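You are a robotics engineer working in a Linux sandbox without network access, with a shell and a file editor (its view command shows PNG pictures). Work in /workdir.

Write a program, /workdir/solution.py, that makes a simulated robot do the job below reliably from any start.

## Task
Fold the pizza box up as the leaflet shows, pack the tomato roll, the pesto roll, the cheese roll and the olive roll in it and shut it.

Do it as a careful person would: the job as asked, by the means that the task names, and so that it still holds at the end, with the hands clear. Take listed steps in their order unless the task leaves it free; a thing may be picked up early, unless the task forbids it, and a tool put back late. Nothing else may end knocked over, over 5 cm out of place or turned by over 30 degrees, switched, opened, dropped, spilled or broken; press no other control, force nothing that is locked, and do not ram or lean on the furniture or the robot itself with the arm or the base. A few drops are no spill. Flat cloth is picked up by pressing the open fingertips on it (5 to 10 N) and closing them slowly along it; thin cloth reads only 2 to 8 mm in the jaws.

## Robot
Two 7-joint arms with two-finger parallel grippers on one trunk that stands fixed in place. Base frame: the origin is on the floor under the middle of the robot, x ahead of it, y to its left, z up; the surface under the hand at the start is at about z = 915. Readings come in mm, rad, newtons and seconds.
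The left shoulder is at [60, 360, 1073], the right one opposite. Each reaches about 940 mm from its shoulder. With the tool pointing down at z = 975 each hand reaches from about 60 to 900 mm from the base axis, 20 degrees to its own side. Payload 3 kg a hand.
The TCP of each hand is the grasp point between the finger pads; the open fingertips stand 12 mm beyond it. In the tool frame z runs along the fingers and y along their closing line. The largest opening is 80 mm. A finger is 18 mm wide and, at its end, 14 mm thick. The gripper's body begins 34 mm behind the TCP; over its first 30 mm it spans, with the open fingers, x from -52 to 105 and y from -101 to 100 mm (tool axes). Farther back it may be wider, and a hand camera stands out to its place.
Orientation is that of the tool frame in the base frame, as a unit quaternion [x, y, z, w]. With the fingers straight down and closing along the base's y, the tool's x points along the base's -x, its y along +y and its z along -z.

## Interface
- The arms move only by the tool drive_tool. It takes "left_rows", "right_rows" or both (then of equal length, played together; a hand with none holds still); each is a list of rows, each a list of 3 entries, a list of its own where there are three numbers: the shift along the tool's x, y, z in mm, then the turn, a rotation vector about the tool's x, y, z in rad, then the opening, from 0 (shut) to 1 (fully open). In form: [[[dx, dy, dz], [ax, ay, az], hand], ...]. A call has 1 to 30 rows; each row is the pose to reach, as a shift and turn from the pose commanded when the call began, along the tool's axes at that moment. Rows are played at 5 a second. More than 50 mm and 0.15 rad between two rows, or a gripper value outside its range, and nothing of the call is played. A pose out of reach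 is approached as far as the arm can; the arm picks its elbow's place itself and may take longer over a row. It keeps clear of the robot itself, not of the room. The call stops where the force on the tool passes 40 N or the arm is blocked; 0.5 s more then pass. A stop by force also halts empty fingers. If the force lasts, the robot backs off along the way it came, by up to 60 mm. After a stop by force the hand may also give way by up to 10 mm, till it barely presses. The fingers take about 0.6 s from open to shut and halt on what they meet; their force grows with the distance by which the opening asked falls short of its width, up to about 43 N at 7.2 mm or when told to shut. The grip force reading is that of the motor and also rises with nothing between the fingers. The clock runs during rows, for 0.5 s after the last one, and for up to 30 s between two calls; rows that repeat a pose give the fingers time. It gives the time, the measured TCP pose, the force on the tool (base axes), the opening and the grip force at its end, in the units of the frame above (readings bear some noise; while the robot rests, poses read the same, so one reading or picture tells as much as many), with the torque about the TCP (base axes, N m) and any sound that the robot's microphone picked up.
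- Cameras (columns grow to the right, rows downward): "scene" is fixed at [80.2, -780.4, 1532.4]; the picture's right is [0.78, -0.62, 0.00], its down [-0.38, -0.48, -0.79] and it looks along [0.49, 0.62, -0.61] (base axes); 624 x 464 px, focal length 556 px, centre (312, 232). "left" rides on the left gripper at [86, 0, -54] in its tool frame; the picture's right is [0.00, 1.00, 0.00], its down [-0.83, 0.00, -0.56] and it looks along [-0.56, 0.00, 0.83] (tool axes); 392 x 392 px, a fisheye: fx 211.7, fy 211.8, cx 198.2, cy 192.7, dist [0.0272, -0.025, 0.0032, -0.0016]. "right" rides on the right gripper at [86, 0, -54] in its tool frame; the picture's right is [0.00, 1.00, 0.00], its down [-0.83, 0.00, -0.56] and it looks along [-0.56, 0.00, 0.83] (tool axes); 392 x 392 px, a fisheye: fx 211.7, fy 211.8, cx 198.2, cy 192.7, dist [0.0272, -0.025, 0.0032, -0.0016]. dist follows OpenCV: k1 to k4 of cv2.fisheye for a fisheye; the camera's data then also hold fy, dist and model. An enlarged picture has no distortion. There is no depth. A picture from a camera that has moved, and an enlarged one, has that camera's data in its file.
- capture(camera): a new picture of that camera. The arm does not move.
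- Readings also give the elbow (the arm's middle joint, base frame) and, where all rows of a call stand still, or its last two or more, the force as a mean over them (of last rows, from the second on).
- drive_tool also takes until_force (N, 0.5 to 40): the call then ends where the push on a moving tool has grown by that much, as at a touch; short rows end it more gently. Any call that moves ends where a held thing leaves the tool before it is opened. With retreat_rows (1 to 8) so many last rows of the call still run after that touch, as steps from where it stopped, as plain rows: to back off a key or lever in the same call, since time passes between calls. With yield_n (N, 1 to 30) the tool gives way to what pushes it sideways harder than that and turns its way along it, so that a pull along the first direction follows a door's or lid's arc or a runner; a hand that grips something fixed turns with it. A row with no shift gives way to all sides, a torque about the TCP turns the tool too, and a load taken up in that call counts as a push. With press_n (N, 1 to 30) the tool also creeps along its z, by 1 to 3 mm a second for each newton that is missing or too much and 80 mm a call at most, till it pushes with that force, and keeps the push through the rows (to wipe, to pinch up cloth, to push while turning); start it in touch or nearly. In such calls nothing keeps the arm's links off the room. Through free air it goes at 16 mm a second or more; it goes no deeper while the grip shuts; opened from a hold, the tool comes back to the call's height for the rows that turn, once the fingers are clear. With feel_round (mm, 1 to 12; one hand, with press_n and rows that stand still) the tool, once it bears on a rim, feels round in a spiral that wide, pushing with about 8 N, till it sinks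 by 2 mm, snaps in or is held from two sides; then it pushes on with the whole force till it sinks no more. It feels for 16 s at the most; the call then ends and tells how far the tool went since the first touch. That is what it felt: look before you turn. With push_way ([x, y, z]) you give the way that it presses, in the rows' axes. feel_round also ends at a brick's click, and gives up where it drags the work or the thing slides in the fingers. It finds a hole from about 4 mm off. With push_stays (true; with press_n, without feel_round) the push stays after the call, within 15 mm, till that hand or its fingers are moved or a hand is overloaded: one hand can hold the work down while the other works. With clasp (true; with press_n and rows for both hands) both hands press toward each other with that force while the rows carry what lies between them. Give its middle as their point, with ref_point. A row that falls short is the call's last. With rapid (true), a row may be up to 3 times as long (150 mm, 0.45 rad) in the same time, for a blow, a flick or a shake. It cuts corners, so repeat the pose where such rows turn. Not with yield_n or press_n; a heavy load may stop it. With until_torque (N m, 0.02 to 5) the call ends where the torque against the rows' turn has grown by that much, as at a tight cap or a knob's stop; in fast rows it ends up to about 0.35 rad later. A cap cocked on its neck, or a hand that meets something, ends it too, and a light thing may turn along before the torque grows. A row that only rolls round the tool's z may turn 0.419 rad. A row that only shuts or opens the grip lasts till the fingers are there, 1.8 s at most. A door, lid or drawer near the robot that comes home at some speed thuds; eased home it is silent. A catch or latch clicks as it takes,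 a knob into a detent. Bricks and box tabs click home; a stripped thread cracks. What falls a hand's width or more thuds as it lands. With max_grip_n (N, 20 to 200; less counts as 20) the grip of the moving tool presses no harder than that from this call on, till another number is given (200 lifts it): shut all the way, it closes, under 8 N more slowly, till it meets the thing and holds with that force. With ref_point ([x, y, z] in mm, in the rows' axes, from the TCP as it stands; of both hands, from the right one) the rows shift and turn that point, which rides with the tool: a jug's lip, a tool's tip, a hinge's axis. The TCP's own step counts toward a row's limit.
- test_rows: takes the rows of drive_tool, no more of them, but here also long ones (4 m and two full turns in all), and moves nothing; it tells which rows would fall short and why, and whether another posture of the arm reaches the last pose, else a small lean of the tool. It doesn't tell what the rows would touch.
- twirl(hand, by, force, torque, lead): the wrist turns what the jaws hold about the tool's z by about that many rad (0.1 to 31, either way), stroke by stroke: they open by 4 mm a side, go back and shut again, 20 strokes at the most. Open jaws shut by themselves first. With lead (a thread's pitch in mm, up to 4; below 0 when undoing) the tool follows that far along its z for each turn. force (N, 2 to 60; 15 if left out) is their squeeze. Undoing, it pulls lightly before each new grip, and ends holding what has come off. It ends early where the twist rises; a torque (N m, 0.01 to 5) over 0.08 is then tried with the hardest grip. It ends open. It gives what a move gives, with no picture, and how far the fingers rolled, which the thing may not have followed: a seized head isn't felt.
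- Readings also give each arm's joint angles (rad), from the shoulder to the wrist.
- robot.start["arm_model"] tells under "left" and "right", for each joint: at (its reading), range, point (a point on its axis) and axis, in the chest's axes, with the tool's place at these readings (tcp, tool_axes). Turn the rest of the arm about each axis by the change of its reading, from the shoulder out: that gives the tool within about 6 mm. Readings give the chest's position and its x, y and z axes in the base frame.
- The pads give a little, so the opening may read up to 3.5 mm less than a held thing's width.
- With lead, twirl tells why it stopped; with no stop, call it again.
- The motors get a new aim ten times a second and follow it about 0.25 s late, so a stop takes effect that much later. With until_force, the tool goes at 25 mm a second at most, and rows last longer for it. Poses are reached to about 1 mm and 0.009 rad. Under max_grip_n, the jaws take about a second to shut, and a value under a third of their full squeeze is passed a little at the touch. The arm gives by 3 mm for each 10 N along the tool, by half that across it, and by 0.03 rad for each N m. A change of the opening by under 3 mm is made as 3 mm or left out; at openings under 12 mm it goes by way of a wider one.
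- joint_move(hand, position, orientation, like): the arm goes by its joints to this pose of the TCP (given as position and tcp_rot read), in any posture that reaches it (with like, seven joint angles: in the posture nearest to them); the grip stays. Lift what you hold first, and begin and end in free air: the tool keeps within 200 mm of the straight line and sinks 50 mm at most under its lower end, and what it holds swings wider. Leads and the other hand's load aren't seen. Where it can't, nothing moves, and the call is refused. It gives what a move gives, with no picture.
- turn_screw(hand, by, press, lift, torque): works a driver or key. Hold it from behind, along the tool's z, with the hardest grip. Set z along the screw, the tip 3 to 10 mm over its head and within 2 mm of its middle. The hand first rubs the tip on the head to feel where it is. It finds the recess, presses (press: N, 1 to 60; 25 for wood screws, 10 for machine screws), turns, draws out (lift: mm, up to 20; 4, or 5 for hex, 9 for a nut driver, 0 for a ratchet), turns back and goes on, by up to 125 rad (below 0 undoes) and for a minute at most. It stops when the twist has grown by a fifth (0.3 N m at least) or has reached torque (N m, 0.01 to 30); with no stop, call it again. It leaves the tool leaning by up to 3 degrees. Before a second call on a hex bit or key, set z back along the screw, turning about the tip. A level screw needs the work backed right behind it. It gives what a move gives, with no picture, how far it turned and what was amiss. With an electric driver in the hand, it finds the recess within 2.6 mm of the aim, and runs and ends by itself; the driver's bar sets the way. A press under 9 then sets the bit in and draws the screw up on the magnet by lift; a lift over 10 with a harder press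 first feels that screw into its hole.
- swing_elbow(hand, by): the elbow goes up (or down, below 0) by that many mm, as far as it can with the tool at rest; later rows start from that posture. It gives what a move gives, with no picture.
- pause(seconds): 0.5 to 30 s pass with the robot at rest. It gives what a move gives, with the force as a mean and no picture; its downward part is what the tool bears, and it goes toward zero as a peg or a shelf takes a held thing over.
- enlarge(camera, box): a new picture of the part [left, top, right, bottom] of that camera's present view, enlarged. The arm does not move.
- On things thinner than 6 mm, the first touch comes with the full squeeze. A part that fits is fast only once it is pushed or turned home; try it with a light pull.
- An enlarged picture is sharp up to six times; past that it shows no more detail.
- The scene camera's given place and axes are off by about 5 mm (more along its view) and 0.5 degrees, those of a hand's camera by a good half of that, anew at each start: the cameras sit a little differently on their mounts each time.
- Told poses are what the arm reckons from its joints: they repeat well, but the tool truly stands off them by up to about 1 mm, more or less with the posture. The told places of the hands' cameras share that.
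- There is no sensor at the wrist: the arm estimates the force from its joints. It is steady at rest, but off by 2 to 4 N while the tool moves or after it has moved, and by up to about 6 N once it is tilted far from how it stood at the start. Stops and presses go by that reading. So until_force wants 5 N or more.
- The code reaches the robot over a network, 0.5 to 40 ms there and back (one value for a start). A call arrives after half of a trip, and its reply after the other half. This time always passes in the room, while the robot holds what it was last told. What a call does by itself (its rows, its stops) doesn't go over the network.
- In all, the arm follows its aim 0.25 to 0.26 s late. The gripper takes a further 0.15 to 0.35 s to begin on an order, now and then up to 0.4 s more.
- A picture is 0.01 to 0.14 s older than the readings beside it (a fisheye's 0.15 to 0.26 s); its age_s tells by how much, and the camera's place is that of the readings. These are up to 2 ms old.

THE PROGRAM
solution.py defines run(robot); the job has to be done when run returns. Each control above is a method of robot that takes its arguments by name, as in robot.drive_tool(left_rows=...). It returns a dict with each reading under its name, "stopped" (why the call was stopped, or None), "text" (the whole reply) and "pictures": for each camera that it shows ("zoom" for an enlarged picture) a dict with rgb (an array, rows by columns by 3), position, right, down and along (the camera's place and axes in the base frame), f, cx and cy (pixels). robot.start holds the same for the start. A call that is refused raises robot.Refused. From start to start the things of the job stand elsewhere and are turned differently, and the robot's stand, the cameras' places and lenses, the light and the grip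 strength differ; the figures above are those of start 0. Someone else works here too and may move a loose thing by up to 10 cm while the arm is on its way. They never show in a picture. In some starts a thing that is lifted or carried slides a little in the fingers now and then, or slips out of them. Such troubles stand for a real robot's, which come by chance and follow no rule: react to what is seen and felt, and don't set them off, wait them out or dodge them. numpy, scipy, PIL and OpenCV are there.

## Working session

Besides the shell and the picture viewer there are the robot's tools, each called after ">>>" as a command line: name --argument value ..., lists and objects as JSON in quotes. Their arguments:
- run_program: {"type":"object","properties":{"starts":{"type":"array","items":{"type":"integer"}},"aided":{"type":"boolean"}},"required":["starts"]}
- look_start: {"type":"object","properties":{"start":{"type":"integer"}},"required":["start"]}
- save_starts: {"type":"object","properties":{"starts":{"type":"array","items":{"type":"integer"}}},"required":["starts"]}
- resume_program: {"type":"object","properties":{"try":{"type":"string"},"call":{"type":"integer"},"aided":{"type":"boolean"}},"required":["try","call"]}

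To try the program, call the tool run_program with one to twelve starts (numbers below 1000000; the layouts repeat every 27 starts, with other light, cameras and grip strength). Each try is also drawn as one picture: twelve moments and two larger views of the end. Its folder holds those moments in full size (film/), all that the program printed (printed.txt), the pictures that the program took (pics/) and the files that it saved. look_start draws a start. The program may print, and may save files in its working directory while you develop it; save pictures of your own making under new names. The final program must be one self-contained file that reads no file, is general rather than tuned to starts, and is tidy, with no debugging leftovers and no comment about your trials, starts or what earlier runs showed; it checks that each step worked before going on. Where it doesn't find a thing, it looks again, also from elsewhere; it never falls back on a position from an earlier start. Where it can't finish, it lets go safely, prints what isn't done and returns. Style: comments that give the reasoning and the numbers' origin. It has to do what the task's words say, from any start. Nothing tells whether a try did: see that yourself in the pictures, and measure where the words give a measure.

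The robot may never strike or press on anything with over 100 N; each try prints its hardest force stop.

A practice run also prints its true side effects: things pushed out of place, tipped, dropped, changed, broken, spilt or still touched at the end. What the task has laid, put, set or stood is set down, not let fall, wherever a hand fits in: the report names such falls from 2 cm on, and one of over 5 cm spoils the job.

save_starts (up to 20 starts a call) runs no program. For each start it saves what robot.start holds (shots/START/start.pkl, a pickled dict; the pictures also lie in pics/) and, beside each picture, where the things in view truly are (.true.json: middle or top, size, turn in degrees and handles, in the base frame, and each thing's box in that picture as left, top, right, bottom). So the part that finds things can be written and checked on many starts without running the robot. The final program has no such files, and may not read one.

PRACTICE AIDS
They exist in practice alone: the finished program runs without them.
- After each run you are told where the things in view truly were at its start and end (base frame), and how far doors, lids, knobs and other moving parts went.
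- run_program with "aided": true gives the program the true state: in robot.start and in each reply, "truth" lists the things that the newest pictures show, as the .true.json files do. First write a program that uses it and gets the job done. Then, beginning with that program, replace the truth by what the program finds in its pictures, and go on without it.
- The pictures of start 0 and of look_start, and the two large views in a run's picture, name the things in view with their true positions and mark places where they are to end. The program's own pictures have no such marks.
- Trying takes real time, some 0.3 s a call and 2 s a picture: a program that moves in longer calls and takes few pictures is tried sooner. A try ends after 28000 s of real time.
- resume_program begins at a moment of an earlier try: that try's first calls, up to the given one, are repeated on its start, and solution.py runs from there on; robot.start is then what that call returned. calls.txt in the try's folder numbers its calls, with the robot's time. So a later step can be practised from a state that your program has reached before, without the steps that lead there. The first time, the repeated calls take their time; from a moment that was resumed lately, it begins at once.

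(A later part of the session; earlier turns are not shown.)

```bash
cd /workdir; sed -n 286,522p src/f_job.py
```

```text
        if self.holder != "left":
            self.move(left=[front_grip(32, 75)], hold=2)
            self.move(left=[front_grip(32)], step=20)
            self.grasp("left", front_grip(0), 3)
            self.let_go()
            self.holder = "left"

    def tipped(self, *angles):
        """The holding hand's poses with the box tipped onto its front, which lifts the lid."""
        self.level = self.level or self.at(self.holder)
        return [self.level.turned(X, a, FRONT_CREASE - MID * (Y + Z)) for a in angles]

    def slide(self, front, back, viewpoint, left=(), right=(), depths=(60, 270)):
        """The holding hand slides the box to where it is square to the counter's edge, has `front`
        and `back` mm free either side of its middle and the hands reach these poses.  Of such
        places it takes the nearest one that has the near wall just on the counter."""
        def cost(place):
            u, v, _ = self.counter.from_room(place.to_room([0, 0, 0]))
            strains = strain("left", place, left) + strain("right", place, right)
            return abs(u + 90) + 0.7 * abs(v - here) + 20 * strains

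        here = self.counter.from_room(self.box.to_room([0, 0, 0]))[1]
        first = self.room[FRONT] + front
        place = min((self.counter.moved(-depth, along) for depth in span(*depths, 10)
                     for along in span(first, max(first, self.room[BACK] - back), 8)), key=cost)
        if np.hypot(place.x - self.box.x, place.y - self.box.y) > 9:
            self.arms.move(place, **{self.holder: [self.at(self.holder)]}, step=20, swing=0.05)
            self.box = place
            self.locate(*viewpoint)

    # -- the sides and their ears

    def start_far_side(self):
        """Lift the base to 50 degrees against the pressed far side.  Under its own weight that
        then keeps about 10: enough for a fingertip to take its edge along."""
        if self.holder:
            self.back_off()
        self.take_overhang(Pose([-100, 95, 6], turn(X, -18) @ down(180), 0))
        grip = self.level = self.at("left")
        self.expect(FAR_SIDE, 15)
        self.move(left=[lifted(grip, a, a) for a in span(5, 50, 5)], step=20, hold=10)
        self.move(left=[lifted(grip, a, max(a, 12)) for a in span(40, 0, 10)], step=30, hold=3)
        self.angles.update({NEAR_SIDE: 12, ("wing", FAR): 10})
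        self.stop_pressing()

    def fold_far_side(self):
        """To 146 degrees, from which it springs back to nearly 80."""
        self.hold_overhang()
        self.slide(214, 365, OVER_FAR_SIDE, right=[far_ear_push(FRONT, 0, 84, 16)],
                   depths=(40, SIDE - 10))
        start, passing = far_side_push(20).shifted(-10), Pose([-60, 60, 160], down(100), 0)
        self.expect(FAR_SIDE, 78)
        self.move(right=[passing, start.shifted(z=80)])
        self.move(right=[start], step=20)
        self.move(right=[far_side_push(a) for a in [*span(20, 60, 6), 68, 76, *span(85, 146, 9)]],
                  step=8, hold=20)
        self.move(right=[far_side_push(a) for a in (120, 100, 85, 70)]
                  + [Pose([-125, -15, 90], down(180), 0), passing.opened(OPEN)], step=25)

    def fold_ear(self, s, t):
        """To 127 degrees, from which it springs back to about 70."""
        if s == FAR:
            self.hold_overhang()
        elif t == BACK:
            self.hold_near_side("left", -65, 15)
        else:
            self.hold_near_side("right", 58, -25)
            self.locate(*OVER_FRONT)
        hand, side_angle = OTHER[self.holder], self.angles["side", s]
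        push = far_ear_push if s == FAR else near_ear_push
        start, end = push(t, 0, side_angle, off=16), push(t, 55, side_angle)
        self.expect(("ear", s, t), 70)
        self.move(**{hand: [start.shifted(z=90), start]})
        self.move(**{hand: [push(t, a, side_angle) for a in span(0, 127.5, 7.5)]},
                  step=14, swing=0.14, hold=12)
        self.move(**{hand: [push(t, a, side_angle) for a in span(113, 55, 14.5)]
                     + [end.shifted(z=80)]}, step=30, swing=0.14)

    def set_near_side(self, *angles, **orders):
        """The holding hand takes the near side through these angles."""
        grip, now = self.at(self.holder), self.angles[NEAR_SIDE]
        way = [grip.turned(-Y, a - now, NEAR_CREASE) for a in angles]
        self.move(**{self.holder: way}, **orders)
        self.angles[NEAR_SIDE] = angles[-1]

    def fold_near_side(self):
        """To 100 degrees.  It would spring back to 60, but a hand holds it at 80 from here on."""
        self.hold_overhang()
        aside = ("right", 30, 260, 230, 0)
        self.move(right=[self.overlook(*aside)])
        self.set_near_side(*span(self.angles[NEAR_SIDE], 66, 14), step=25)
        self.slide(214, 365, aside, left=[near_ear_push(FRONT, a, 80) for a in (0, 70, 127)],
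                   right=[side_grip("right", 80, 58, -25, 0), side_grip("right", 80, -45, -5, 0),
                          near_ear_push(BACK, 0, 80, 16)])
        self.set_near_side(78, 89, 100, step=25, hold=8)
        self.set_near_side(90, 80)

    # -- the front wall

    def start_front_wall(self):
        """Stand the box on its front wall at 55 degrees; that then keeps about 24.  The pads
        bear only 0.35 N m, so for this the side is held near the front."""
        self.hold_near_side("right", 58, -25)
        self.move(left=[self.overlook("left", 100, -480, 300, -60)])
        self.hold_near_side("right", -45, -5)
        self.level = self.at("right")
        way = [self.level.turned(X, a, FRONT_CREASE).shifted(z=min(1, a / 20))
               for a in span(0, 55, 5)]
        self.expect("front", 24)
        self.move(right=way, hold=10)
        self.move(right=way[::-1], step=30)
        self.hold_near_side("right", 58, -25)

    def roll_over(self):
        """Raise the front wall, bend the inner wall over the ears and pinch it down."""
        def raising(angle):    # steered by its end, the wall can't overshoot and sweep the ears in
            v, z = FRONT_CREASE[1:] + (WALL + WALL_TOP + INNER) * frontward(angle) - [MID, 11]
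            return front_finger((v, max(z, 28)), 50, FINGER)

        def bending(bend):
            return front_finger(inner_wall_point(bend, 37 + max(0, bend - 60) / 3), 50, FINGER)

        def pinching(bend):    # the other finger comes up to the front wall meanwhile
            v, z = inner_wall_point(bend, np.interp(bend, [90, 120, 154], [32, 35, 47]))
            return front_finger((v, z), v + END + 2 + max(0, 120 - bend) / 5, 0)

        self.hold_near_side("right", 58, -25)
        self.slide(150, 365, OVER_FRONT, left=[front_grip(0, 80), WALL_PUSH.shifted(z=17)],
                   right=[side_grip("right", 80, 58, -25, 0)])
        way = [raising(a) for a in span(min(self.angles["front"], 60), 74, 6)]
        self.expect("front", 50)
        self.move(left=[way[0].shifted(v=-14, z=80), way[0].shifted(v=-14)])
        self.move(left=way, step=12)
        self.set_near_side(90)
        self.move(left=[raising(a) for a in (80, 86, 90)], step=12, hold=3)
        self.move(left=[bending(b) for b in span(10, 90, 10)], step=8, hold=1)
        self.angles.update({NEAR_SIDE: 89, FAR_SIDE: 89,
                            ("ear", NEAR, FRONT): 90, ("ear", FAR, FRONT): 90})
        for name, angle in ("front", 90), ("top", 80), ("inner", 100):
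            self.expect(name, angle, otherwise=50)
        way = [pinching(b) for b in span(96, 154, 7.5)]
        way += [front_grip(gap, way[-1].tip[2]).shifted(v=gap / 2 - 5) for gap in (23, 19)]
        for pose in way:
            self.move(left=[pose], hold=1, may_stop=GAVE_WAY)
        self.seat_tabs()

    def seat_tabs(self):
        z = self.at("left").tip[2]
        for _ in range(6):
            self.move(left=[front_grip(0, z)], hold=8, may_stop=GAVE_WAY)
            if self.arms.clicks >= 2:
                break
            width = self.arms.width("left")
            self.move(left=[front_grip(width + 3.5, z)], hold=2)
            if width < 11.5:
                self.move(left=[self.at("left")], hold=10, press_n=20)
                z = self.arms.measured("left", 0).tip[2] - TABLE - 5
                self.arms.aim["left"] = self.arms.aim["left"]._replace(tip=self.box.to_room(front_grip(0, z).tip))
        self.move(left=[self.at("left").opened(32)], hold=2)
        self.move(left=[front_grip(32, 80)])

    # -- the back wall and the lid

    def pinch_back_ear(self, s):
        """The back wall can't sweep in an ear that stands at 70 degrees: it would lift it by its
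        corner.  Pinched against its side, to 152 degrees, the ear keeps a right angle."""
        astride = partial(ear_pinch, s)
        self.hold_front_wall()
        self.slide(118, 365, OVER_BACK, left=[front_grip(0)], depths=(60, 250),
                   right=[ear_pinch(side, 74, v, 46) for side in (NEAR, FAR) for v in (61, 122)])
        self.expect(("ear", s, BACK), 88)
        self.move(right=[astride(74, 122, 46, 80), astride(74, 122, 46)], step=30)
        self.move(right=[astride(74, 65, 46)], step=8)
        self.move(right=[astride(76, 63, 36)] * 3 + [astride(77.5, 61.5, 28)] * 3
                  + [astride(78, 61, 22)], hold=20)
        self.move(right=[astride(74, 65, 46)], hold=2)
        self.move(right=[astride(74, 115, 46), astride(74, 115, 46, 80)], step=20)

    def slide_for_hook(self, name, viewpoint):
        """Over the far wing the hand's body reaches 110 mm farther in than the lid does."""
        self.hold_front_wall()
        self.slide(118, 480, viewpoint, left=[front_grip(0)], right=hook_reach(name, 45),
                   depths=(60, 170 if name == ("wing", FAR) else 250))

    def raise_back_wall(self):
        """With the box tipped, a pad gets under the flap's end and takes lid and back wall up to
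        97 degrees.  They sink back to about 33 under the lid's weight."""
        self.slide_for_hook(("wing", FAR), OVER_BACK)
        start = hook(Y, LID_END + FLAP, (-83, 39), (7, 8))
        self.expect("back", 33)
        self.move(left=self.tipped(8), right=[start.shifted(z=120)], step=30)
        self.move(right=[start], step=25)
        self.move(right=[lid_end_hook(6)], step=8)
        self.move(left=self.tipped(7, 5, 3, 1, 0), right=[lid_end_hook(a) for a in span(9, 21, 3)])
        self.move(right=[lid_end_hook(a) for a in (26, 32, 38, *span(45, 97, 6.5))], hold=12)
        self.move(right=[lid_end_hook(a) for a in span(91, 45, 6.6)]
                  + [lid_end_hook(45).shifted(z=70)])

    def fold_on_lid(self, name):
        """One finger presses the lid flat; the other takes the panel's edge up on its pad's ledge
        and, closing, bends it.  The wings have to keep a right angle to find their way in between
        the sides; the flap is steered in by a finger, so 56 degrees will do."""
        def stairs(poses):    # the jaws make no step under 3 mm, so they move every other row
            return [pose.opened(poses[i | 1].gap) for i, pose in enumerate(poses)]

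        stroke, result = (2.8, 56) if name == "flap" else (6, 90)
        self.slide_for_hook(name, OVER_RAISED_LID)
        way = hook_approach(name, max(25, self.angles["back"] + 7))
        self.expect("back", 0)
        self.expect(name, result)
        self.move(left=self.tipped(10), right=way[:2])
        self.move(right=way[1:], step=25)
        self.move(right=[hook_on(name, (-65, 39), (25, 8))], step=6)
        self.move(left=self.tipped(0), hold=1)
        way = [hook_stroke(name, t) for t in np.linspace(0, stroke, 2 * int(2.5 * stroke) + 1)]
        self.move(right=[hook_on(name, (-67, 28), (25, 6)), hook_on(name, (-67.5, 16), (25, 5)),
                         hook_on(name, (-67.5, 8), (25, 4)), way[0]], step=5)
        press = dict(press_n=20, push_stays=True)
        self.move(right=way[:1], hold=5, **press)
        self.move(right=stairs(way[1:]), **press)
        self.move(right=way[-1:], hold=14, **press)
        self.move(right=stairs(way[-2:-14:-1]), **press)
        # Opened while they still press, the fingers would jam on the lid.
        off = way[-13].shifted(z=16)
        self.move(right=[off], step=8, hold=1)
        off = off.shifted(*4 * (PANELS[name][1] + Z)).opened(min(OPEN, off.gap + 24))
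        self.move(right=[off.turned(X, a, BACK_CREASE)._replace(axes=turn(X, a / 2) @ off.axes)
                         for a in (0, 10, 20)], step=30)

    def raise_lid(self):
        """Pressing the lid flat has undone the back wall's fold; this makes it good."""
        self.slide_for_hook("flap", OVER_LID)
        start, end = behind_lid(21).shifted(v=35, z=-5), behind_lid(45)
        self.expect("back", 34)
        self.move(left=self.tipped(15), right=[start.shifted(z=90), start], step=30)
        self.move(right=[behind_lid(21)], step=10)
        self.move(left=self.tipped(0), hold=1)
```

```bash
cd /workdir; cat src/a_model.py src/d_arms.py
```

```text
"""Fold a pizza box up from its flat blank, pack four rolls in it and shut it.

Folded card springs back to a little over half of the angle it was bent to, so every
panel is bent well past its final angle.  One hand holds the box while the other folds.

All poses are written in the box's frame, in mm and degrees: the origin is on the counter
under the middle of the base, u points to the side nearer the robot, v points to the lid
(the robot's right) and z points up.  The hand cameras tell where that frame is.
"""
from contextlib import suppress
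from functools import partial
from typing import NamedTuple

import cv2
import numpy as np
from scipy.optimize import least_squares, linear_sum_assignment
from scipy.spatial.transform import Rotation


class Trouble(Exception):
    """A step has not worked; the text tells what was seen or felt."""


# ------------------------------------------------------------------------------ geometry

TABLE = 915.0    # height of the counter, from the task
X, Y, Z = np.eye(3)


def turn(axis, degrees):
    return Rotation.from_rotvec(np.radians(degrees) * np.asarray(axis, float)).as_matrix()


def ray(degrees):
    """Unit vector of a plane, at an angle to its first axis."""
    return np.array([np.cos(np.radians(degrees)), np.sin(np.radians(degrees))])


def unit(vectors):
    return vectors / np.maximum(np.linalg.norm(vectors, axis=-1, keepdims=True), 1e-9)


def wrap(degrees):
    return (degrees + 180) % 360 - 180


def span(first, last, step):
    """Even steps of at most `step` from first to last, both included."""
    return np.linspace(first, last, int(np.ceil(abs(last - first) / step - 1e-9)) + 1)


class Frame(NamedTuple):
    """A place and a heading on the counter, in the robot's base frame."""
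    x: float
    y: float
    yaw: float

    @property
    def axes(self):
        return turn(Z, self.yaw)

    def to_room(self, points):
        return np.asarray(points, float) @ self.axes.T + [self.x, self.y, TABLE]

    def from_room(self, points):
        return (np.asarray(points, float) - [self.x, self.y, TABLE]) @ self.axes

    def moved(self, u, v, yaw=0.0):
        return Frame(*self.to_room([u, v, 0])[:2], self.yaw + yaw)


# ------------------------------------------------------------------------------- the box
# Sizes are those of the die-cut blank, measured in rectified pictures to about 0.5 mm.

MID = 1.5        # half the card's thickness: the creases hinge at this height
SIDE = 86.5      # u of the side creases
END = 91.5       # v of the back crease, -v of the front crease
EAR = 88.0       # v of the ears' creases
WALL = 48.0      # from crease to crease up the front and back walls
WALL_TOP = 7.0   # the strip between the front wall and the inner wall
INNER = 47.5     # the inner wall, with its tabs
LID = 173.0      # from the lid's crease to the flap's
WING = 81.5      # u of the wings' creases
FLAP = 39.0      # depth of the flap and the wings
LID_ROOT = END + WALL
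LID_END = LID_ROOT + LID
NEAR, FAR, BACK, FRONT = 1, -1, 1, -1    # signs of u and v


def cut_panels():
    """name: (parent, way out from the crease, the crease's distance that way, outline)."""
    def strip(*half):
        return [*half, *[(-u, v) for u, v in half[::-1]]]

    top, inner, foot = -LID_ROOT - np.cumsum([0, WALL_TOP, INNER])
    panels = {
        "base": (None, X, 0, strip((SIDE, -END), (SIDE, END))),
        "front": ("base", -Y, END, strip((87, -END), (87, top))),
        "top": ("front", -Y, -top, strip((84, top), (84, inner))),
        "inner": ("top", -Y, -inner, strip((82.5, inner), (80, foot + 2.5), (64, foot + 2.5),
                                           (61, foot), (32, foot), (29, foot + 2.5))),
        "back": ("base", Y, END, strip((86, END), (86, LID_ROOT))),
        "lid": ("back", Y, LID_ROOT, strip((WING, LID_ROOT), (WING, LID_END))),
        "flap": ("lid", Y, LID_END, strip((77, LID_END), (65, LID_END + FLAP))),
    }
    wing = [(145, 0), (147, 9), (153, 17), (162, 24), (175, 32), (190, 39), (290, 39), (305, 0)]
    for s in NEAR, FAR:
        side = [(SIDE, -EAR), (134, -EAR), (134, EAR), (SIDE, EAR)]
        panels["side", s] = ("base", s * X, SIDE, [(s * u, v) for u, v in side])
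        panels["wing", s] = ("lid", s * X, WING, [(s * (WING + h), v) for v, h in wing])
        for t, end in (BACK, 142), (FRONT, 146):
            ear = [(89, EAR), (89, end), (122.5, end), (132.5, end - 20), (132.5, EAR)]
            panels["ear", s, t] = (("side", s), t * Y, EAR, [(s * u, t * v) for u, v in ear])
    return panels


PANELS = cut_panels()


def rim_of(outline, pitch=6.0):
    """Points round an outline in the card's middle plane, with the outline's direction."""
    corners = np.c_[outline, np.full(len(outline), MID)]
    points, along = [], []
    for a, b in zip(corners, np.roll(corners, -1, 0)):
        count = max(1, round(np.linalg.norm(b - a) / pitch))
        points += [a + (b - a) * (i + 0.5) / count for i in range(count)]
        along += [unit(b - a)] * count
    return np.array(points), np.array(along)


RIMS = {name: rim_of(panel[3]) for name, panel in PANELS.items()}


def folded(angles):
    """Turn and shift that take each panel from the flat blank to these crease angles."""
    places = {None: (np.eye(3), np.zeros(3))}
    for name, (parent, out, distance, _) in PANELS.items():
        axes, shift = places[parent]
        fold, hinge = turn(np.cross(out, Z), angles.get(name, 0)), out * distance + MID * Z
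        places[name] = (axes @ fold, shift + axes @ (hinge - fold @ hinge))
    del places[None]
    return places


def rim_points(angles):
    """All rim points of the folded box, the rims' directions and the panels' normals."""
    parts = [(RIMS[name][0] @ axes.T + shift, RIMS[name][1] @ axes.T,
              np.tile(axes[:, 2], (len(RIMS[name][0]), 1)))
             for name, (axes, shift) in folded(angles).items()]
    return [np.vstack(column) for column in zip(*parts)]


# ---------------------------------------------------------------------------------- arms

BEYOND = 12.0    # the fingertips end this far beyond the TCP
FINGER = 15.0    # a fingertip's thickness, pad and backing
HALF = 9.0       # half a fingertip's width
OPEN = 80.0
SHOULDERS = {"left": np.array([60, 360, 1073]), "right": np.array([60, -360, 1073])}
CAMERA = np.array([86, 0, -54 - BEYOND])    # from the fingertips, in the tool's axes
# The wrist's centre lies 207 mm behind the TCP and 88 mm off the tool's axis (arm model).  The
# elbow is straight when it is 717 mm from the shoulder and folded shut at 200 mm.
STRETCH = (228, 700)
# The robot's words for two stops: at a touch, and where jaws that held something close further.
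TOUCHED, GAVE_WAY = "as much as was asked", "held thing left the tool"
SHORT = "hand can't reach its pose"


class Pose(NamedTuple):
    """A hand's pose: the point between its fingertips' ends, its axes and its opening in mm."""
    tip: np.ndarray
    axes: np.ndarray
    gap: float

    def shifted(self, u=0.0, v=0.0, z=0.0):
        return self._replace(tip=np.add(self.tip, [u, v, z]))

    def opened(self, gap):
        return self._replace(gap=gap)

    def turned(self, axis, degrees, about):
        rotation = turn(axis, degrees)
        return Pose(about + rotation @ np.subtract(self.tip, about), rotation @ self.axes, self.gap)


def down(heading=0.0):
    """Fingers straight down.  At heading 0 they close along v, with the camera on the u side."""
    return turn(Z, heading) @ np.diag([1.0, -1.0, -1.0])


def stretch(hand, frame, pose):
    """Distance from the shoulder to the wrist's centre."""
    along = frame.axes @ pose.axes[:, 2]
    to_shoulder = SHOULDERS[hand] - frame.to_room(pose.tip) + (207 + BEYOND) * along
    axial = to_shoulder @ along
    return np.hypot(axial, np.linalg.norm(to_shoulder - axial * along) - 88)


def strain(hand, frame, poses):
    """By how many mm the worst of these poses is too far from the shoulder, or too near."""
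    reaches = [stretch(hand, frame, pose) for pose in poses]
    return max([0] + [max(STRETCH[0] - reach, reach - STRETCH[1]) for reach in reaches])


class Arms:
    """Plays lists of poses, given in some frame, as the relative rows that drive_tool takes."""

    def __init__(self, robot):
        self.robot, self.reading = robot, robot.start
        self.aim = {hand: self.measured(hand, min(OPEN, self.width(hand))) for hand in SHOULDERS}
        self.clicks = 0    # how many the microphone has picked up

    def width(self, hand):
        return self.reading[hand + "_gripper_width"]

    def squeeze(self, hand):
        return self.reading[hand + "_grip_force"]

    def measured(self, hand, gap):
        axes = Rotation.from_quat(self.reading[hand + "_tcp_rot"]).as_matrix()
        return Pose(self.reading[hand + "_position"] + BEYOND * axes[:, 2], axes, gap)

    def settle(self, hand):
        """A press shifts the robot's own aim; with the hand at rest in free air that shows."""
        tip = self.measured(hand, 0).tip
        if np.linalg.norm(tip - self.aim[hand].tip) > 2:    # poses are reached to about 1 mm
            self.aim[hand] = self.aim[hand]._replace(tip=tip)

    def pose(self, hand, frame):
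        tip, axes, gap = self.aim[hand]
        return Pose(frame.from_room(tip), frame.axes.T @ axes, gap)

    def path(self, hand, frame, poses, step, swing):
        """Poses in the room, at most `step` mm and `swing` rad apart."""
        path = [self.aim[hand]]
        for pose in poses:
            start, end = path[-1], Pose(frame.to_room(pose.tip), frame.axes @ pose.axes, pose.gap)
            rotation = Rotation.from_matrix(start.axes.T @ end.axes).as_rotvec()
            rows = max(np.linalg.norm(end.tip - start.tip) / step, np.linalg.norm(rotation) / swing)
            for part in span(0, 1, 1 / max(1, rows))[1:]:
                axes = start.axes @ Rotation.from_rotvec(part * rotation).as_matrix()
                path.append(Pose(start.tip + part * (end.tip - start.tip), axes, end.gap))
        return path[1:]

    def row(self, hand, pose):
        tip, axes, _ = self.aim[hand]
        shift = pose.tip - tip - BEYOND * (pose.axes[:, 2] - axes[:, 2])
        return [(axes.T @ shift).tolist(),
                Rotation.from_matrix(axes.T @ pose.axes).as_rotvec().tolist(),
                float(np.clip(pose.gap / OPEN, 0, 1))]

    def reach(self, frame, **poses):
        """Whether the hands could go through these lists of poses together."""
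        rows = {hand + "_rows": [self.row(hand, p) for p in self.path(hand, frame, way, 4000, 4)]
                for hand, way in poses.items()}
        return "every row is in reach" in self.robot.test_rows(**rows)["text"]

    def falls_short(self, hand):
        """A pose just out of reach will do: the card and the arm give by as much."""
        aim, pose = self.aim[hand], self.measured(hand, 0)
        skew = Rotation.from_matrix(aim.axes.T @ pose.axes).magnitude()
        return np.linalg.norm(aim.tip - pose.tip) > 6 or skew > 0.06

    def move(self, frame, step=40, swing=0.13, hold=0, may_stop=None, **orders):
        """Take the `left` and `right` hands through their poses, then rest for `hold` rows.
        Other orders go to drive_tool.  Returns whether it stopped for the reason `may_stop`;
        any other stop is trouble."""
        paths = {hand: self.path(hand, frame, orders.pop(hand), step, swing)
                 for hand in SHOULDERS if hand in orders}
        length = max(map(len, paths.values())) + hold
        for first in range(0, length, 30):
            rows = range(first, min(first + 30, length))
            parts = {hand: [path[min(i, len(path) - 1)] for i in rows]
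                     for hand, path in paths.items()}
            self.reading = self.robot.drive_tool(
                **{hand + "_rows": [self.row(hand, pose) for pose in part]
                   for hand, part in parts.items()}, **orders)
            self.aim.update({hand: part[-1] for hand, part in parts.items()})
            self.clicks += self.reading["text"].count("click")
            stop = self.reading["stopped"]
            for hand in parts:
                if not stop and f"{hand} hand out of reach" in self.reading["text"]:
                    stop = self.falls_short(hand) and f"the {hand} {SHORT}"
                    self.aim[hand] = self.measured(hand, self.aim[hand].gap)
            if stop:
                self.aim = {hand: self.measured(hand, aim.gap) for hand, aim in self.aim.items()}
                if may_stop and may_stop in stop:
                    return True
                raise Trouble(stop)
        return False
```

```bash
cd /workdir; cat src/e_poses.py src/c_things.py; cat dev/mk.py; cat dev/dbg.py
```

```text
# ----------------------------------------------------------------------- poses at the box

NEAR_CREASE = np.array([SIDE, 0, MID])
FAR_CREASE = np.array([-SIDE, 0, MID])
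FRONT_CREASE = np.array([0, -END, MID])
BACK_CREASE = np.array([0, END, MID])
BALANCE = 60.0    # v of the flat blank's centre of weight


def side_grip(hand, angle, v, slant, gap, depth=24):
    """The near side, which stands at `angle`, held by its faces `depth` mm from its crease.
    The slant, in the side's own plane, keeps the wrist away from the other hand."""
    u, z = NEAR_CREASE[::2] + depth * ray(angle)
    heading = -90 if hand == "left" else 90
    return Pose([u, v, z], turn(Y, 90 - angle) @ turn(X, slant) @ down(heading), gap)


def lifted(grip, angle, side_angle):
    """A grip on the flat near side, with the base raised about the far crease."""
    return grip.turned(-Y, side_angle - angle, NEAR_CREASE).turned(-Y, angle, FAR_CREASE)


def far_side_push(angle):
    """Shut fingers behind the far side: first under its edge, from upright on at its face."""
    out, z = NEAR_CREASE[::2] + (47.5 if angle < 90 else 36) * ray(angle) + MID * ray(angle - 90)
    return Pose([-out - HALF, -15, z - 11 * (angle < 90)], down(180), 0)


def ear_axes(s, t, angle):
    """The outer face's normal and the direction of an ear on an upright side."""
    cos, sin = ray(angle)
    return np.array([s * cos, t * sin, 0]), np.array([-s * sin, t * cos, 0])


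def far_ear_push(t, angle, side_angle, off=0):
    """One pad of the open hand on a far ear, low down: pushed high up, the ear would lever the
    side over and jam its own corner on the floor.  The hand turns with it up to 90 degrees."""
    height, heading = 8 + 7 * ray(min(angle, 90))[1], min(angle, 90)
    normal, along = ear_axes(FAR, t, angle)
    root = np.array([-SIDE - height / np.tan(np.radians(side_angle)), t * EAR, height])
    pad = root + 36 * along + (MID + HALF * ray(angle - heading)[1] + off) * normal
    closing = ear_axes(FAR, t, heading)[0]
    lean = turn(np.cross(Z, closing), 9 * (1 - heading / 90))
    return Pose(pad - OPEN / 2 * lean @ closing, lean @ down(90 - t * heading), OPEN)


def near_ear_push(t, angle, side_angle, off=0):
    """The same for a near ear, by the shut fingers' edge, which leaves the other hand room."""
    heading = min(angle, 100)
    normal, along = ear_axes(NEAR, t, angle)
    root = np.array([SIDE + 30 / np.tan(np.radians(side_angle)), t * EAR,
                     12 + 7 * ray(min(angle, 90))[1]])
    tip = root + 38 * along + (MID + ray(angle - heading) @ [HALF, 18] + off) * normal
    return Pose(tip, down(t * heading) @ turn(Y, -9), 0)


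def frontward(angle):
    """(v, z) direction of a panel that has been folded up from the front by `angle`."""
    return ray(angle) * [-1, 1]


def inner_wall_point(bend, distance):
    """(v, z) on the inner wall's outer face, with the front wall upright and the two creases
    above it bent by `bend` together."""
    return (FRONT_CREASE[1:] + WALL * frontward(90) + WALL_TOP * frontward(90 + bend / 2)
            + distance * frontward(90 + bend) + MID * frontward(bend))


FRONT_U = 30.0    # the left hand works the front wall this far off its middle, to spare reach


def front_finger(point, gap, behind):
    """The left hand upright, with the point `behind` the pad of its lid-side finger at (v, z)."""
    return Pose([FRONT_U, point[0] - gap / 2 - behind, point[1]], down(), gap)


def front_grip(gap, z=20):
    """Astride the finished front wall, which is 9 mm thick."""
    return Pose([FRONT_U, -88.5, z], down(), gap)


WALL_PUSH = Pose([0, -86, 58], down(), 0)    # 5 mm over the front wall


def hook(out, crease, inner, outer):
    """The open hand astride a crease of the lid that lies `crease` mm along the way `out`.
    `inner` is where the back corner of one fingertip is, on the lid, and `outer` where the pad's
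    corner of the other is, both as (out from the crease, z).  The pads stand proud of the
    fingers, so that the outer one's upper ledge can take an edge along."""
    inner, outer = np.array(inner, float), np.array(outer, float)
    across = unit(outer - inner)
    gap = np.linalg.norm(outer - inner) - FINGER
    distance, z = outer - across * gap / 2
    middle, heading = (240 * Y, -90) if out[0] else (0 * Y, 0)    # of a wing's straight part
    roll = turn(np.cross(out, Z), np.degrees(np.arctan2(across[1], across[0])))
    return Pose(middle + out * (crease + distance) + z * Z, roll @ down(heading), min(OPEN, gap))


def hook_on(name, inner, outer):
    return hook(*PANELS[name][1:3], inner, outer)


def hook_stroke(name, part):
    """The hook on its way from under a flat panel (part 0) to where that is at 156 degrees (6)."""
    outer = [(25, 4), (16.5, 10), (6.5, 16), (-3.5, 22), (-13.5, 24), (-21.5, 20), (-25.5, 16)]
    return hook_on(name, (-67.5, 4), [np.interp(part, range(7), c) for c in zip(*outer)])


def hook_approach(name, angle):
    """The hook's way down, on which its inner finger takes the lid along from that angle."""
    end = hook_on(name, (-47, 39), (43, 8))
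    radius = np.linalg.norm((end.tip - BACK_CREASE)[1:])
    way = [Pose(np.r_[end.tip[0], BACK_CREASE[1:] + radius * ray(a + 8)],
                turn(X, min(15, a / 2)) @ end.axes, OPEN) for a in span(angle, 15, 10)]
    return [way[0].shifted(z=45), *way, end]


def hook_reach(name, angle):
    way = hook_approach(name, angle)
    return [way[0], way[-1], hook_stroke(name, 0), hook_stroke(name, 5)]


def lid_end_hook(angle):
    """The outer pad's ledge under the flap's end, with the back wall and lid raised by `angle`."""
    across = ray(np.interp(angle, [0, 20, 45, 97], [-19, 0, 0, -42]))
    edge = (BACK_CREASE[1:] + np.interp(angle, [45, 97], [248, 240]) * ray(angle)
            + MID * ray(angle - 90))
    outer = edge - np.interp(angle, [55, 80], [18, 0]) * across[::-1] * [-1, 1]
    return hook(Y, 0, outer - (OPEN + FINGER) * across, outer)


def edges_on(point, lean):
    """Both open fingertips side by side, with their lid-side edges (for a lean to the front)
    or their front edges (for a negative one) at (v, z)."""
    return Pose(np.r_[0, point] - np.sign(lean) * HALF * np.r_[0, ray(lean)],
                turn(X, lean) @ down(90), OPEN)


def behind_lid(angle):
    """Fingertips behind the lid's end, where it rises at `angle` in line with the back wall."""
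    return edges_on(BACK_CREASE[1:] + (WALL + LID) * ray(angle) + MID * ray(angle - 90)
                    - 18 * ray(max(angle, 60)), -30)


def on_lid(wall_angle, slope, distance):
    """(v, z) on the lid's outer face; `slope` is 0 for a shut lid and 90 for an upright one."""
    return (BACK_CREASE[1:] + WALL * ray(wall_angle) + distance * frontward(slope)
            + MID * frontward(slope + 90))


def in_file(point, lean=30, behind=0):
    """The open fingers one behind the other, leaning back, with the point `behind` the front
    finger's pad at (v, z)."""
    return Pose(np.r_[0, point + (OPEN / 2 + behind) * ray(-lean)], turn(X, -lean) @ down(), OPEN)


def lid_pinch(slope):
    """The front finger on the lid, with the other's pad behind the back wall."""
    return in_file(np.array([END + MID, 32.4]) + OPEN * frontward(13 + slope), 13 + slope)


def front_stop():
    """The left fingertips against the front wall, so that the box can't slide off."""
    return edges_on((-END - MID, 46), 60)


def ear_pinch(s, u, v, gap, z=12):
    """The fingers astride a back ear and its side, leaning away from the other wrist."""
    return Pose([s * u, v, z], down(90 - 17.5 * s) @ turn(Y, -10), gap)


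# A roll on each of these leaves 14 mm to the next and 25 mm to the walls: room for fingers
# that stand on the box's diagonal.
PLACES = 33.0 * np.array([(FAR, BACK), (NEAR, BACK), (FAR, FRONT), (NEAR, FRONT)])
# Rolls are soft: 6 to 8 mm under their width gives 2.5 to 4 N, which holds them and is half of
# what dents them.  At ROLL_HEIGHT the fingertips are 2 mm above the tin's rim.
ROLL_OPEN, ROLL_HELD, ROLL_HEIGHT = 66, 2 * ROLL - 6.2, 12


def over_roll(spot, heading=0, lean=0):
    """The fingers astride a roll, leaning to the camera's side."""
    height = ROLL_HEIGHT + (HALF - 3) * ray(lean)[1]    # the fingertips have 3 mm chamfers
    return Pose(np.r_[spot, height], down(heading) @ turn(Y, -lean), ROLL_OPEN)


def over_place(place):
    return over_roll(place, -45 * np.sign(place[0] * place[1])).shifted(z=-1)


def finger_room(spot, heading, others):
    """mm from the open fingers astride a roll to the nearest other roll or wall of the box."""
    points = np.array([spot + s * (ROLL_OPEN / 2 + depth) * ray(heading + 90) + side * ray(heading)
                       for s in (1, -1) for depth in span(0, FINGER, 5) for side in (-HALF, HALF)])
    to_walls = np.abs(np.abs(points).max(1) - SIDE - 1.5) - 4.5
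    return min([to_walls.min()] + [np.linalg.norm(points - o, axis=1).min() - ROLL for o in others])


def is_packed(spot):
    """Whether a roll lies within the walls and leaves the other three places free."""
    return np.all(np.abs(spot) >= ROLL) and np.all(np.abs(spot) < SIDE - ROLL + 8)
def find_counter(view, around):
    """The counter's front edge near a place, as a frame on it whose u points out over the
    drop; None unless it shows along 25 cm.  Wood has little blue; floor and doors are grey."""
    cell, best = 2.0, (125, None)
    us, vs = np.arange(-150, 420, cell), np.arange(-450, 450, cell)
    for yaw in span(172, 188, 0.5):
        line = Frame(around.x, around.y, yaw)
        rgb, seen = view.from_above(line, us, vs, 0.0)
        grey = np.clip((view.hue(rgb)[..., 1] + 0.8) / 0.5, 0, 1)
        rise = ((grey[4:] - grey[:-4]) * (seen[4:] & seen[:-4])).sum(1)
        rise = np.convolve(rise, [0.25, 0.5, 0.25], "same")
        if rise.max() > best[0]:
            best = (rise.max(), line.moved(us[rise.argmax() + 2], 0))
    return best[1]


def free_run(view, counter, start, way):
    """How far along the counter's edge, from v = start, the 23 cm behind that edge are bare
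    wood: the v of the first thing in the way, or of the end of what the view shows."""
    vs = start + way * np.arange(0, 260, 4.0)
    rgb, seen = view.from_above(counter, np.arange(-230, -14, 4.0), vs, 0.0)
    foreign = (view.hue(cv2.blur(rgb, (3, 3)))[..., 1] > -0.42) & seen
    blocked = cv2.erode(foreign.astype(np.uint8), np.ones((3, 3))).any(0) | (seen.mean(0) < 0.5)
    return vs[blocked.argmax() if blocked.any() else -1] - 4 * way


# Hue of each roll's top, filling and dough together, in the order that the task lists them.
FILLINGS = {"tomato": (-0.52, -0.80), "pesto": (-0.30, -0.87),
            "cheese": (-0.36, -1.13), "olive": (-0.38, -0.78)}
ROLL = 26.0    # a roll's radius; it is 20 mm high


class Roll(NamedTuple):
    spot: np.ndarray
    hue: np.ndarray


def find_rolls(view, frame, around, reach):
    """The rolls within `reach` of a spot (u, v), the plainest first.  A roll is a disc whose
    dough is both brighter and more orange than the tin, wood or card all round it."""
    grid = np.arange(-reach - 34, reach + 35.0)
    rgb, seen = view.from_above(frame.moved(*around), grid, grid, 21.0)    # its shoulder's height
    dough = 2 * np.log(rgb[..., 0] + 8) - np.log(rgb[..., 2] + 8)
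    x, y = np.mgrid[-34:35, -34:35]
    radius, sector = np.hypot(x, y), np.floor(np.arctan2(y, x) / (np.pi / 4)) % 8

    def mean(image, region):
        return cv2.filter2D(np.float32(image), -1, np.float32(region / region.sum()))

    inside, outside = (radius > 17) & (radius < 25), (radius > 27) & (radius < 33)
    steps = np.sort([mean(dough, inside & (sector == k)) - mean(dough, outside & (sector == k))
                     for k in range(8)], axis=0)
    hue = view.hue(mean(rgb, radius < 18))
    odd = np.min([np.linalg.norm(hue - known, axis=-1) for known in FILLINGS.values()], axis=0)
    contrast = steps.mean(0) * (steps[1] > 0.15) * (odd < 0.17) * (mean(seen, radius < 27) > 0.97)
    rolls = []
    while contrast.max() > 0.7:
        i, j = np.unravel_index(contrast.argmax(), contrast.shape)
        rolls.append(Roll(np.add(around, [grid[i], grid[j]]), hue[i, j]))
        contrast[np.hypot(*np.meshgrid(grid - grid[i], grid - grid[j], indexing="ij")) < 44] = 0
    return rolls


# mk.py [clean] [from=RUNDIR:step] [until=step] [trace=a,b] : build solution.py
import sys,ast
s=''.join(open(f'/workdir/src/{f}.py').read().rstrip('\n')+'\n\n\n' for f in('a_model','b_vision','c_things','d_arms','e_poses','f_job')).rstrip('\n')+'\n'
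if 'clean' not in sys.argv:
    s+=open('/workdir/dev/dbg.py').read()
    for a in sys.argv[1:]:
        k,v=a.split('=')
        if k=='from':
            d,st=v.replace('+',' ').split(':'); r=[x for x in map(ast.literal_eval,open(f'/workdir/runs/{d}/states.txt')) if st in x[1]][0]; s+=f'RESUME={r!r}\n'; print('resume',d,'call',r[0])
        if k=='until': s+=f'UNTIL={v.replace(chr(43),chr(32))!r}\n'
        if k=='trace': s+=f'TRACE={tuple(v.split(","))!r}\n'
        if k=='extra': s+=open(f'/workdir/dev/{v}.py').read()
        if k=='scene': s+=f'SCENE={v}\n'
open('/workdir/solution.py','w').write(s); compile(s,'solution.py','exec')


# ===== development harness (not part of the program) =====
import pickle, base64, traceback
np.set_printoptions(precision=1, suppress=True, linewidth=200)
_log = open('log.txt', 'w')
def L(*a):
    _log.write(' '.join(str(x) for x in a) + '\n'); _log.flush()
def _tn(name):
    if isinstance(name, str):
        return 'pizza box ' + {'front': 'front wall', 'top': 'wall top', 'inner': 'inner wall', 'back': 'back wall', 'lid': 'lid', 'flap': 'lid flap'}[name]
    side = 'right' if name[1] == 1 else 'left'
    return f'pizza box {side} ' + ('side' if name[0] == 'side' else 'lid wing' if name[0] == 'wing' else ('back' if name[2] == 1 else 'front') + ' ear')
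class Spy:
    def __init__(s, r, n=0):
        s.r = r; s.n = n; s.start = r.start; s.Refused = r.Refused; s.T = {}; s.t = r.start.get('t', 0)
    def __getattr__(s, k):
        def call(**a):
            s.n += 1
            r = getattr(s.r, k)(**a)
            s.t = r.get('t', s.t); s.last = r
            if r.get('truth') and r.get('pictures'): s.T = {t['name']: t for t in r['truth']}
            return r
        return call
    def angles(s):
        sh = lambda n: n[10:].replace('right ', 'N').replace('left ', 'F').replace('lid ', '').replace('front ear', 'fe').replace('back ear', 'be').replace(' wall', '').replace('wall ', '')
        return ' '.join(f"{sh(n)}={t['now']:.0f}" for n, t in sorted(s.T.items()) if 'now' in t and n.startswith('pizza') and abs(t['now']) > .5)
def _err(job, fr=None):
    b = job.robot.T.get('pizza box'); fr = fr or job.box
    if not b: return ''
    d = fr.from_room([*b['centre'][:2], TABLE])
    return f"true-est u {d[0]:.1f} v {d[1]:.1f} yaw {wrap(b['yaw'] - fr.yaw):.1f} tilt {b['tilt']}"
def _wrap(cls, name, after):
    f = getattr(cls, name)
    def g(s, *a, **k):
        r = f(s, *a, **k); after(s, r, *a, **k); return r
    setattr(cls, name, g)
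_fits = []
_fit_box = fit_box
def fit_box(*a, **k):
    f = _fit_box(*a, **k); _fits.append(f); return f
_jfit = Job.fit
def _fit(s, view, anywhere=False):
    _fits.clear(); free = list(s.unsure); other = dict(s.unsure); before = (tuple(s.box), dict(s.angles)); r = _jfit(s, view, anywhere)
    f = next((f for f in _fits if f.frame is s.box), None) or max(_fits, key=lambda f: f.share)
    pickle.dump(dict(lens=dict(view.lens), white=view.white, mount=view.mount.copy(), frame=tuple(f.frame), angles=dict(f.angles), free=free, other=other, before=before, T=s.robot.T), open(f'v{s.robot.n}.pkl', 'wb'))
    sh = lambda k: k if isinstance(k, str) else k[0] + ''.join('+' if x > 0 else '-' for x in k[1:])
    L(f"  #{s.robot.n} fit {'ok' if r else 'BAD'} {np.array(f.frame)} share {f.share:.2f} doubt {f.doubt:.1f}", *[f"{sh(k)}:{(s.angles if r else f.angles)[k]:.0f}/{s.robot.T.get(_tn(k), {}).get('now', '')}" for k in free], _err(s, f.frame), '|', s.robot.angles())
    return r
Job.fit = _fit
_wrap(Job, 'calibrate', lambda s, r, h, v: L('  calib', h, s.cameras[h].mount, f'share {_fits[-1].share:.2f}', _err(s)))
_wrap(Job, 'measure_room', lambda s, r: L('  room', *[s.counter.to_room([0, s.room[w], 0])[1].round() for w in (FRONT, BACK)], 'counter', np.array(s.counter)))
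_wrap(Job, 'slide', lambda s, r, *a, **k: L('  at', np.array(s.box), 'depth', -s.counter.from_room([s.box.x, s.box.y, TABLE])[0].round()))
_wrap(Job, 'count_packed', lambda s, r: L('  packed', np.array(s.packed).tolist(), 'astray', np.array(s.astray).tolist()))
_wrap(Job, 'loose_rolls', lambda s, r: L('  loose', np.round(r).tolist(), 'true', [s.box.from_room(s.robot.T[k + ' roll']['centre']).round().tolist() for k in FILLINGS if k + ' roll' in s.robot.T]))
_wrap(Arms, 'reach', lambda s, r, *a, **k: r or L('  reach no:', s.robot.last['text'][:200].replace('\n', ' ')))
_print = print
def print(*a):
    L('!!', *a); _print(' '.join(map(str, a))[:170])
_mv = Arms.move
def _move(s, frame, **k):
    hs = [h for h in SHOULDERS if h in k]; aim = {h: k[h][-1] for h in hs}
    who = [f for f in traceback.extract_stack() if f.name not in ('move', '_move')][-1]
    try: return _mv(s, frame, **k)
    finally:
        r = s.reading; o = []
        for h in hs:
            m = frame.from_room(s.measured(h, 0).tip)
            o.append(f"{h[0].upper()} {m} e {m - aim[h].tip} F {frame.axes.T @ r[h + '_ft_force']} w {r[h + '_gripper_width']} g {r[h + '_grip_force']}")
        x = [l for l in r['text'].split('\n') if l.startswith('heard') or 'reach' in l]
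        L(f"    {'M' if x else 'm'}{s.robot.n} {who.name}:{who.lineno} t{r['t']:.0f}", *o, ('STOP ' + r['stopped'][:110]) if r['stopped'] else '', x or '')
        if TRACE and who.name in TRACE:
            s.robot.capture(camera='scene'); L('      >', s.robot.angles())
Arms.move = _move
TRACE = (); RESUME = None; UNTIL = None; SCENE = False
_att = Job.attempt; _steps = Job.steps; _init = Job.__init__; _sf = open('states.txt', 'w')
class _Until(Exception): pass
def _attempt(job, title, action, check):
    st = {k: (tuple(v) if isinstance(v, Frame) else v) for k, v in job.__dict__.items() if k in ('box', 'counter', 'angles', 'unsure', 'room', 'holder', 'packed', 'astray')}
    st['cameras'] = {h: tuple(c) for h, c in job.cameras.items()}
    st['aim'] = {h: tuple(p) for h, p in job.arms.aim.items()}; st['clicks'] = job.arms.clicks
    st['start'] = {k: v for k, v in job.robot.start.items() if k.endswith(('_position', '_tcp_rot', 'angles'))}
    _sf.write(repr((job.robot.n, title, base64.b64encode(pickle.dumps(st)).decode())) + '\n'); _sf.flush()
    if UNTIL and UNTIL in title: raise _Until
    L(f'== {title} call {job.robot.n} t {job.robot.t:.0f}')
    _att(job, title, action, check)
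    if SCENE: job.robot.capture(camera='scene'); L('  end', job.robot.angles(), _err(job))
def _jsteps(job):
    st = _steps(job)
    return st[[s[0] for s in st].index(RESUME[1]):] if RESUME else st
def _jinit(job, robot):
    _init(job, robot)
    if RESUME:
        st = pickle.loads(base64.b64decode(RESUME[2])); robot.start.update(st.pop('start'))
        job.arms.reading = robot.last; job.arms.aim = {h: Pose(*p) for h, p in st.pop('aim').items()}; job.arms.clicks = st.pop('clicks')
        job.__dict__.update(st); job.unsure = {k: job.angles[k] for k in job.unsure}; job.cameras = {h: Camera(*c) for h, c in job.cameras.items()}; job.box = Frame(*job.box); job.counter = job.counter and Frame(*job.counter)
Job.attempt = _attempt; Job.steps = _jsteps; Job.__init__ = _jinit
_run = run
def run(robot):
    spy = Spy(robot, RESUME[0] if RESUME else 0)
    if RESUME:
        spy.start = dict(spy.pause(seconds=0.5)); spy.start['pictures'] = {h: {'rgb': np.zeros((392, 392, 3))} for h in SHOULDERS}
    try: _run(spy)
    except _Until: pass
    except Exception as e:
        print('CRASH', repr(e)[:120], [f'{f.name}:{f.lineno}' for f in traceback.extract_tb(e.__traceback__)][-4:]); L(traceback.format_exc())
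    spy.capture(camera='scene'); L('  end t', spy.t, spy.angles())
```

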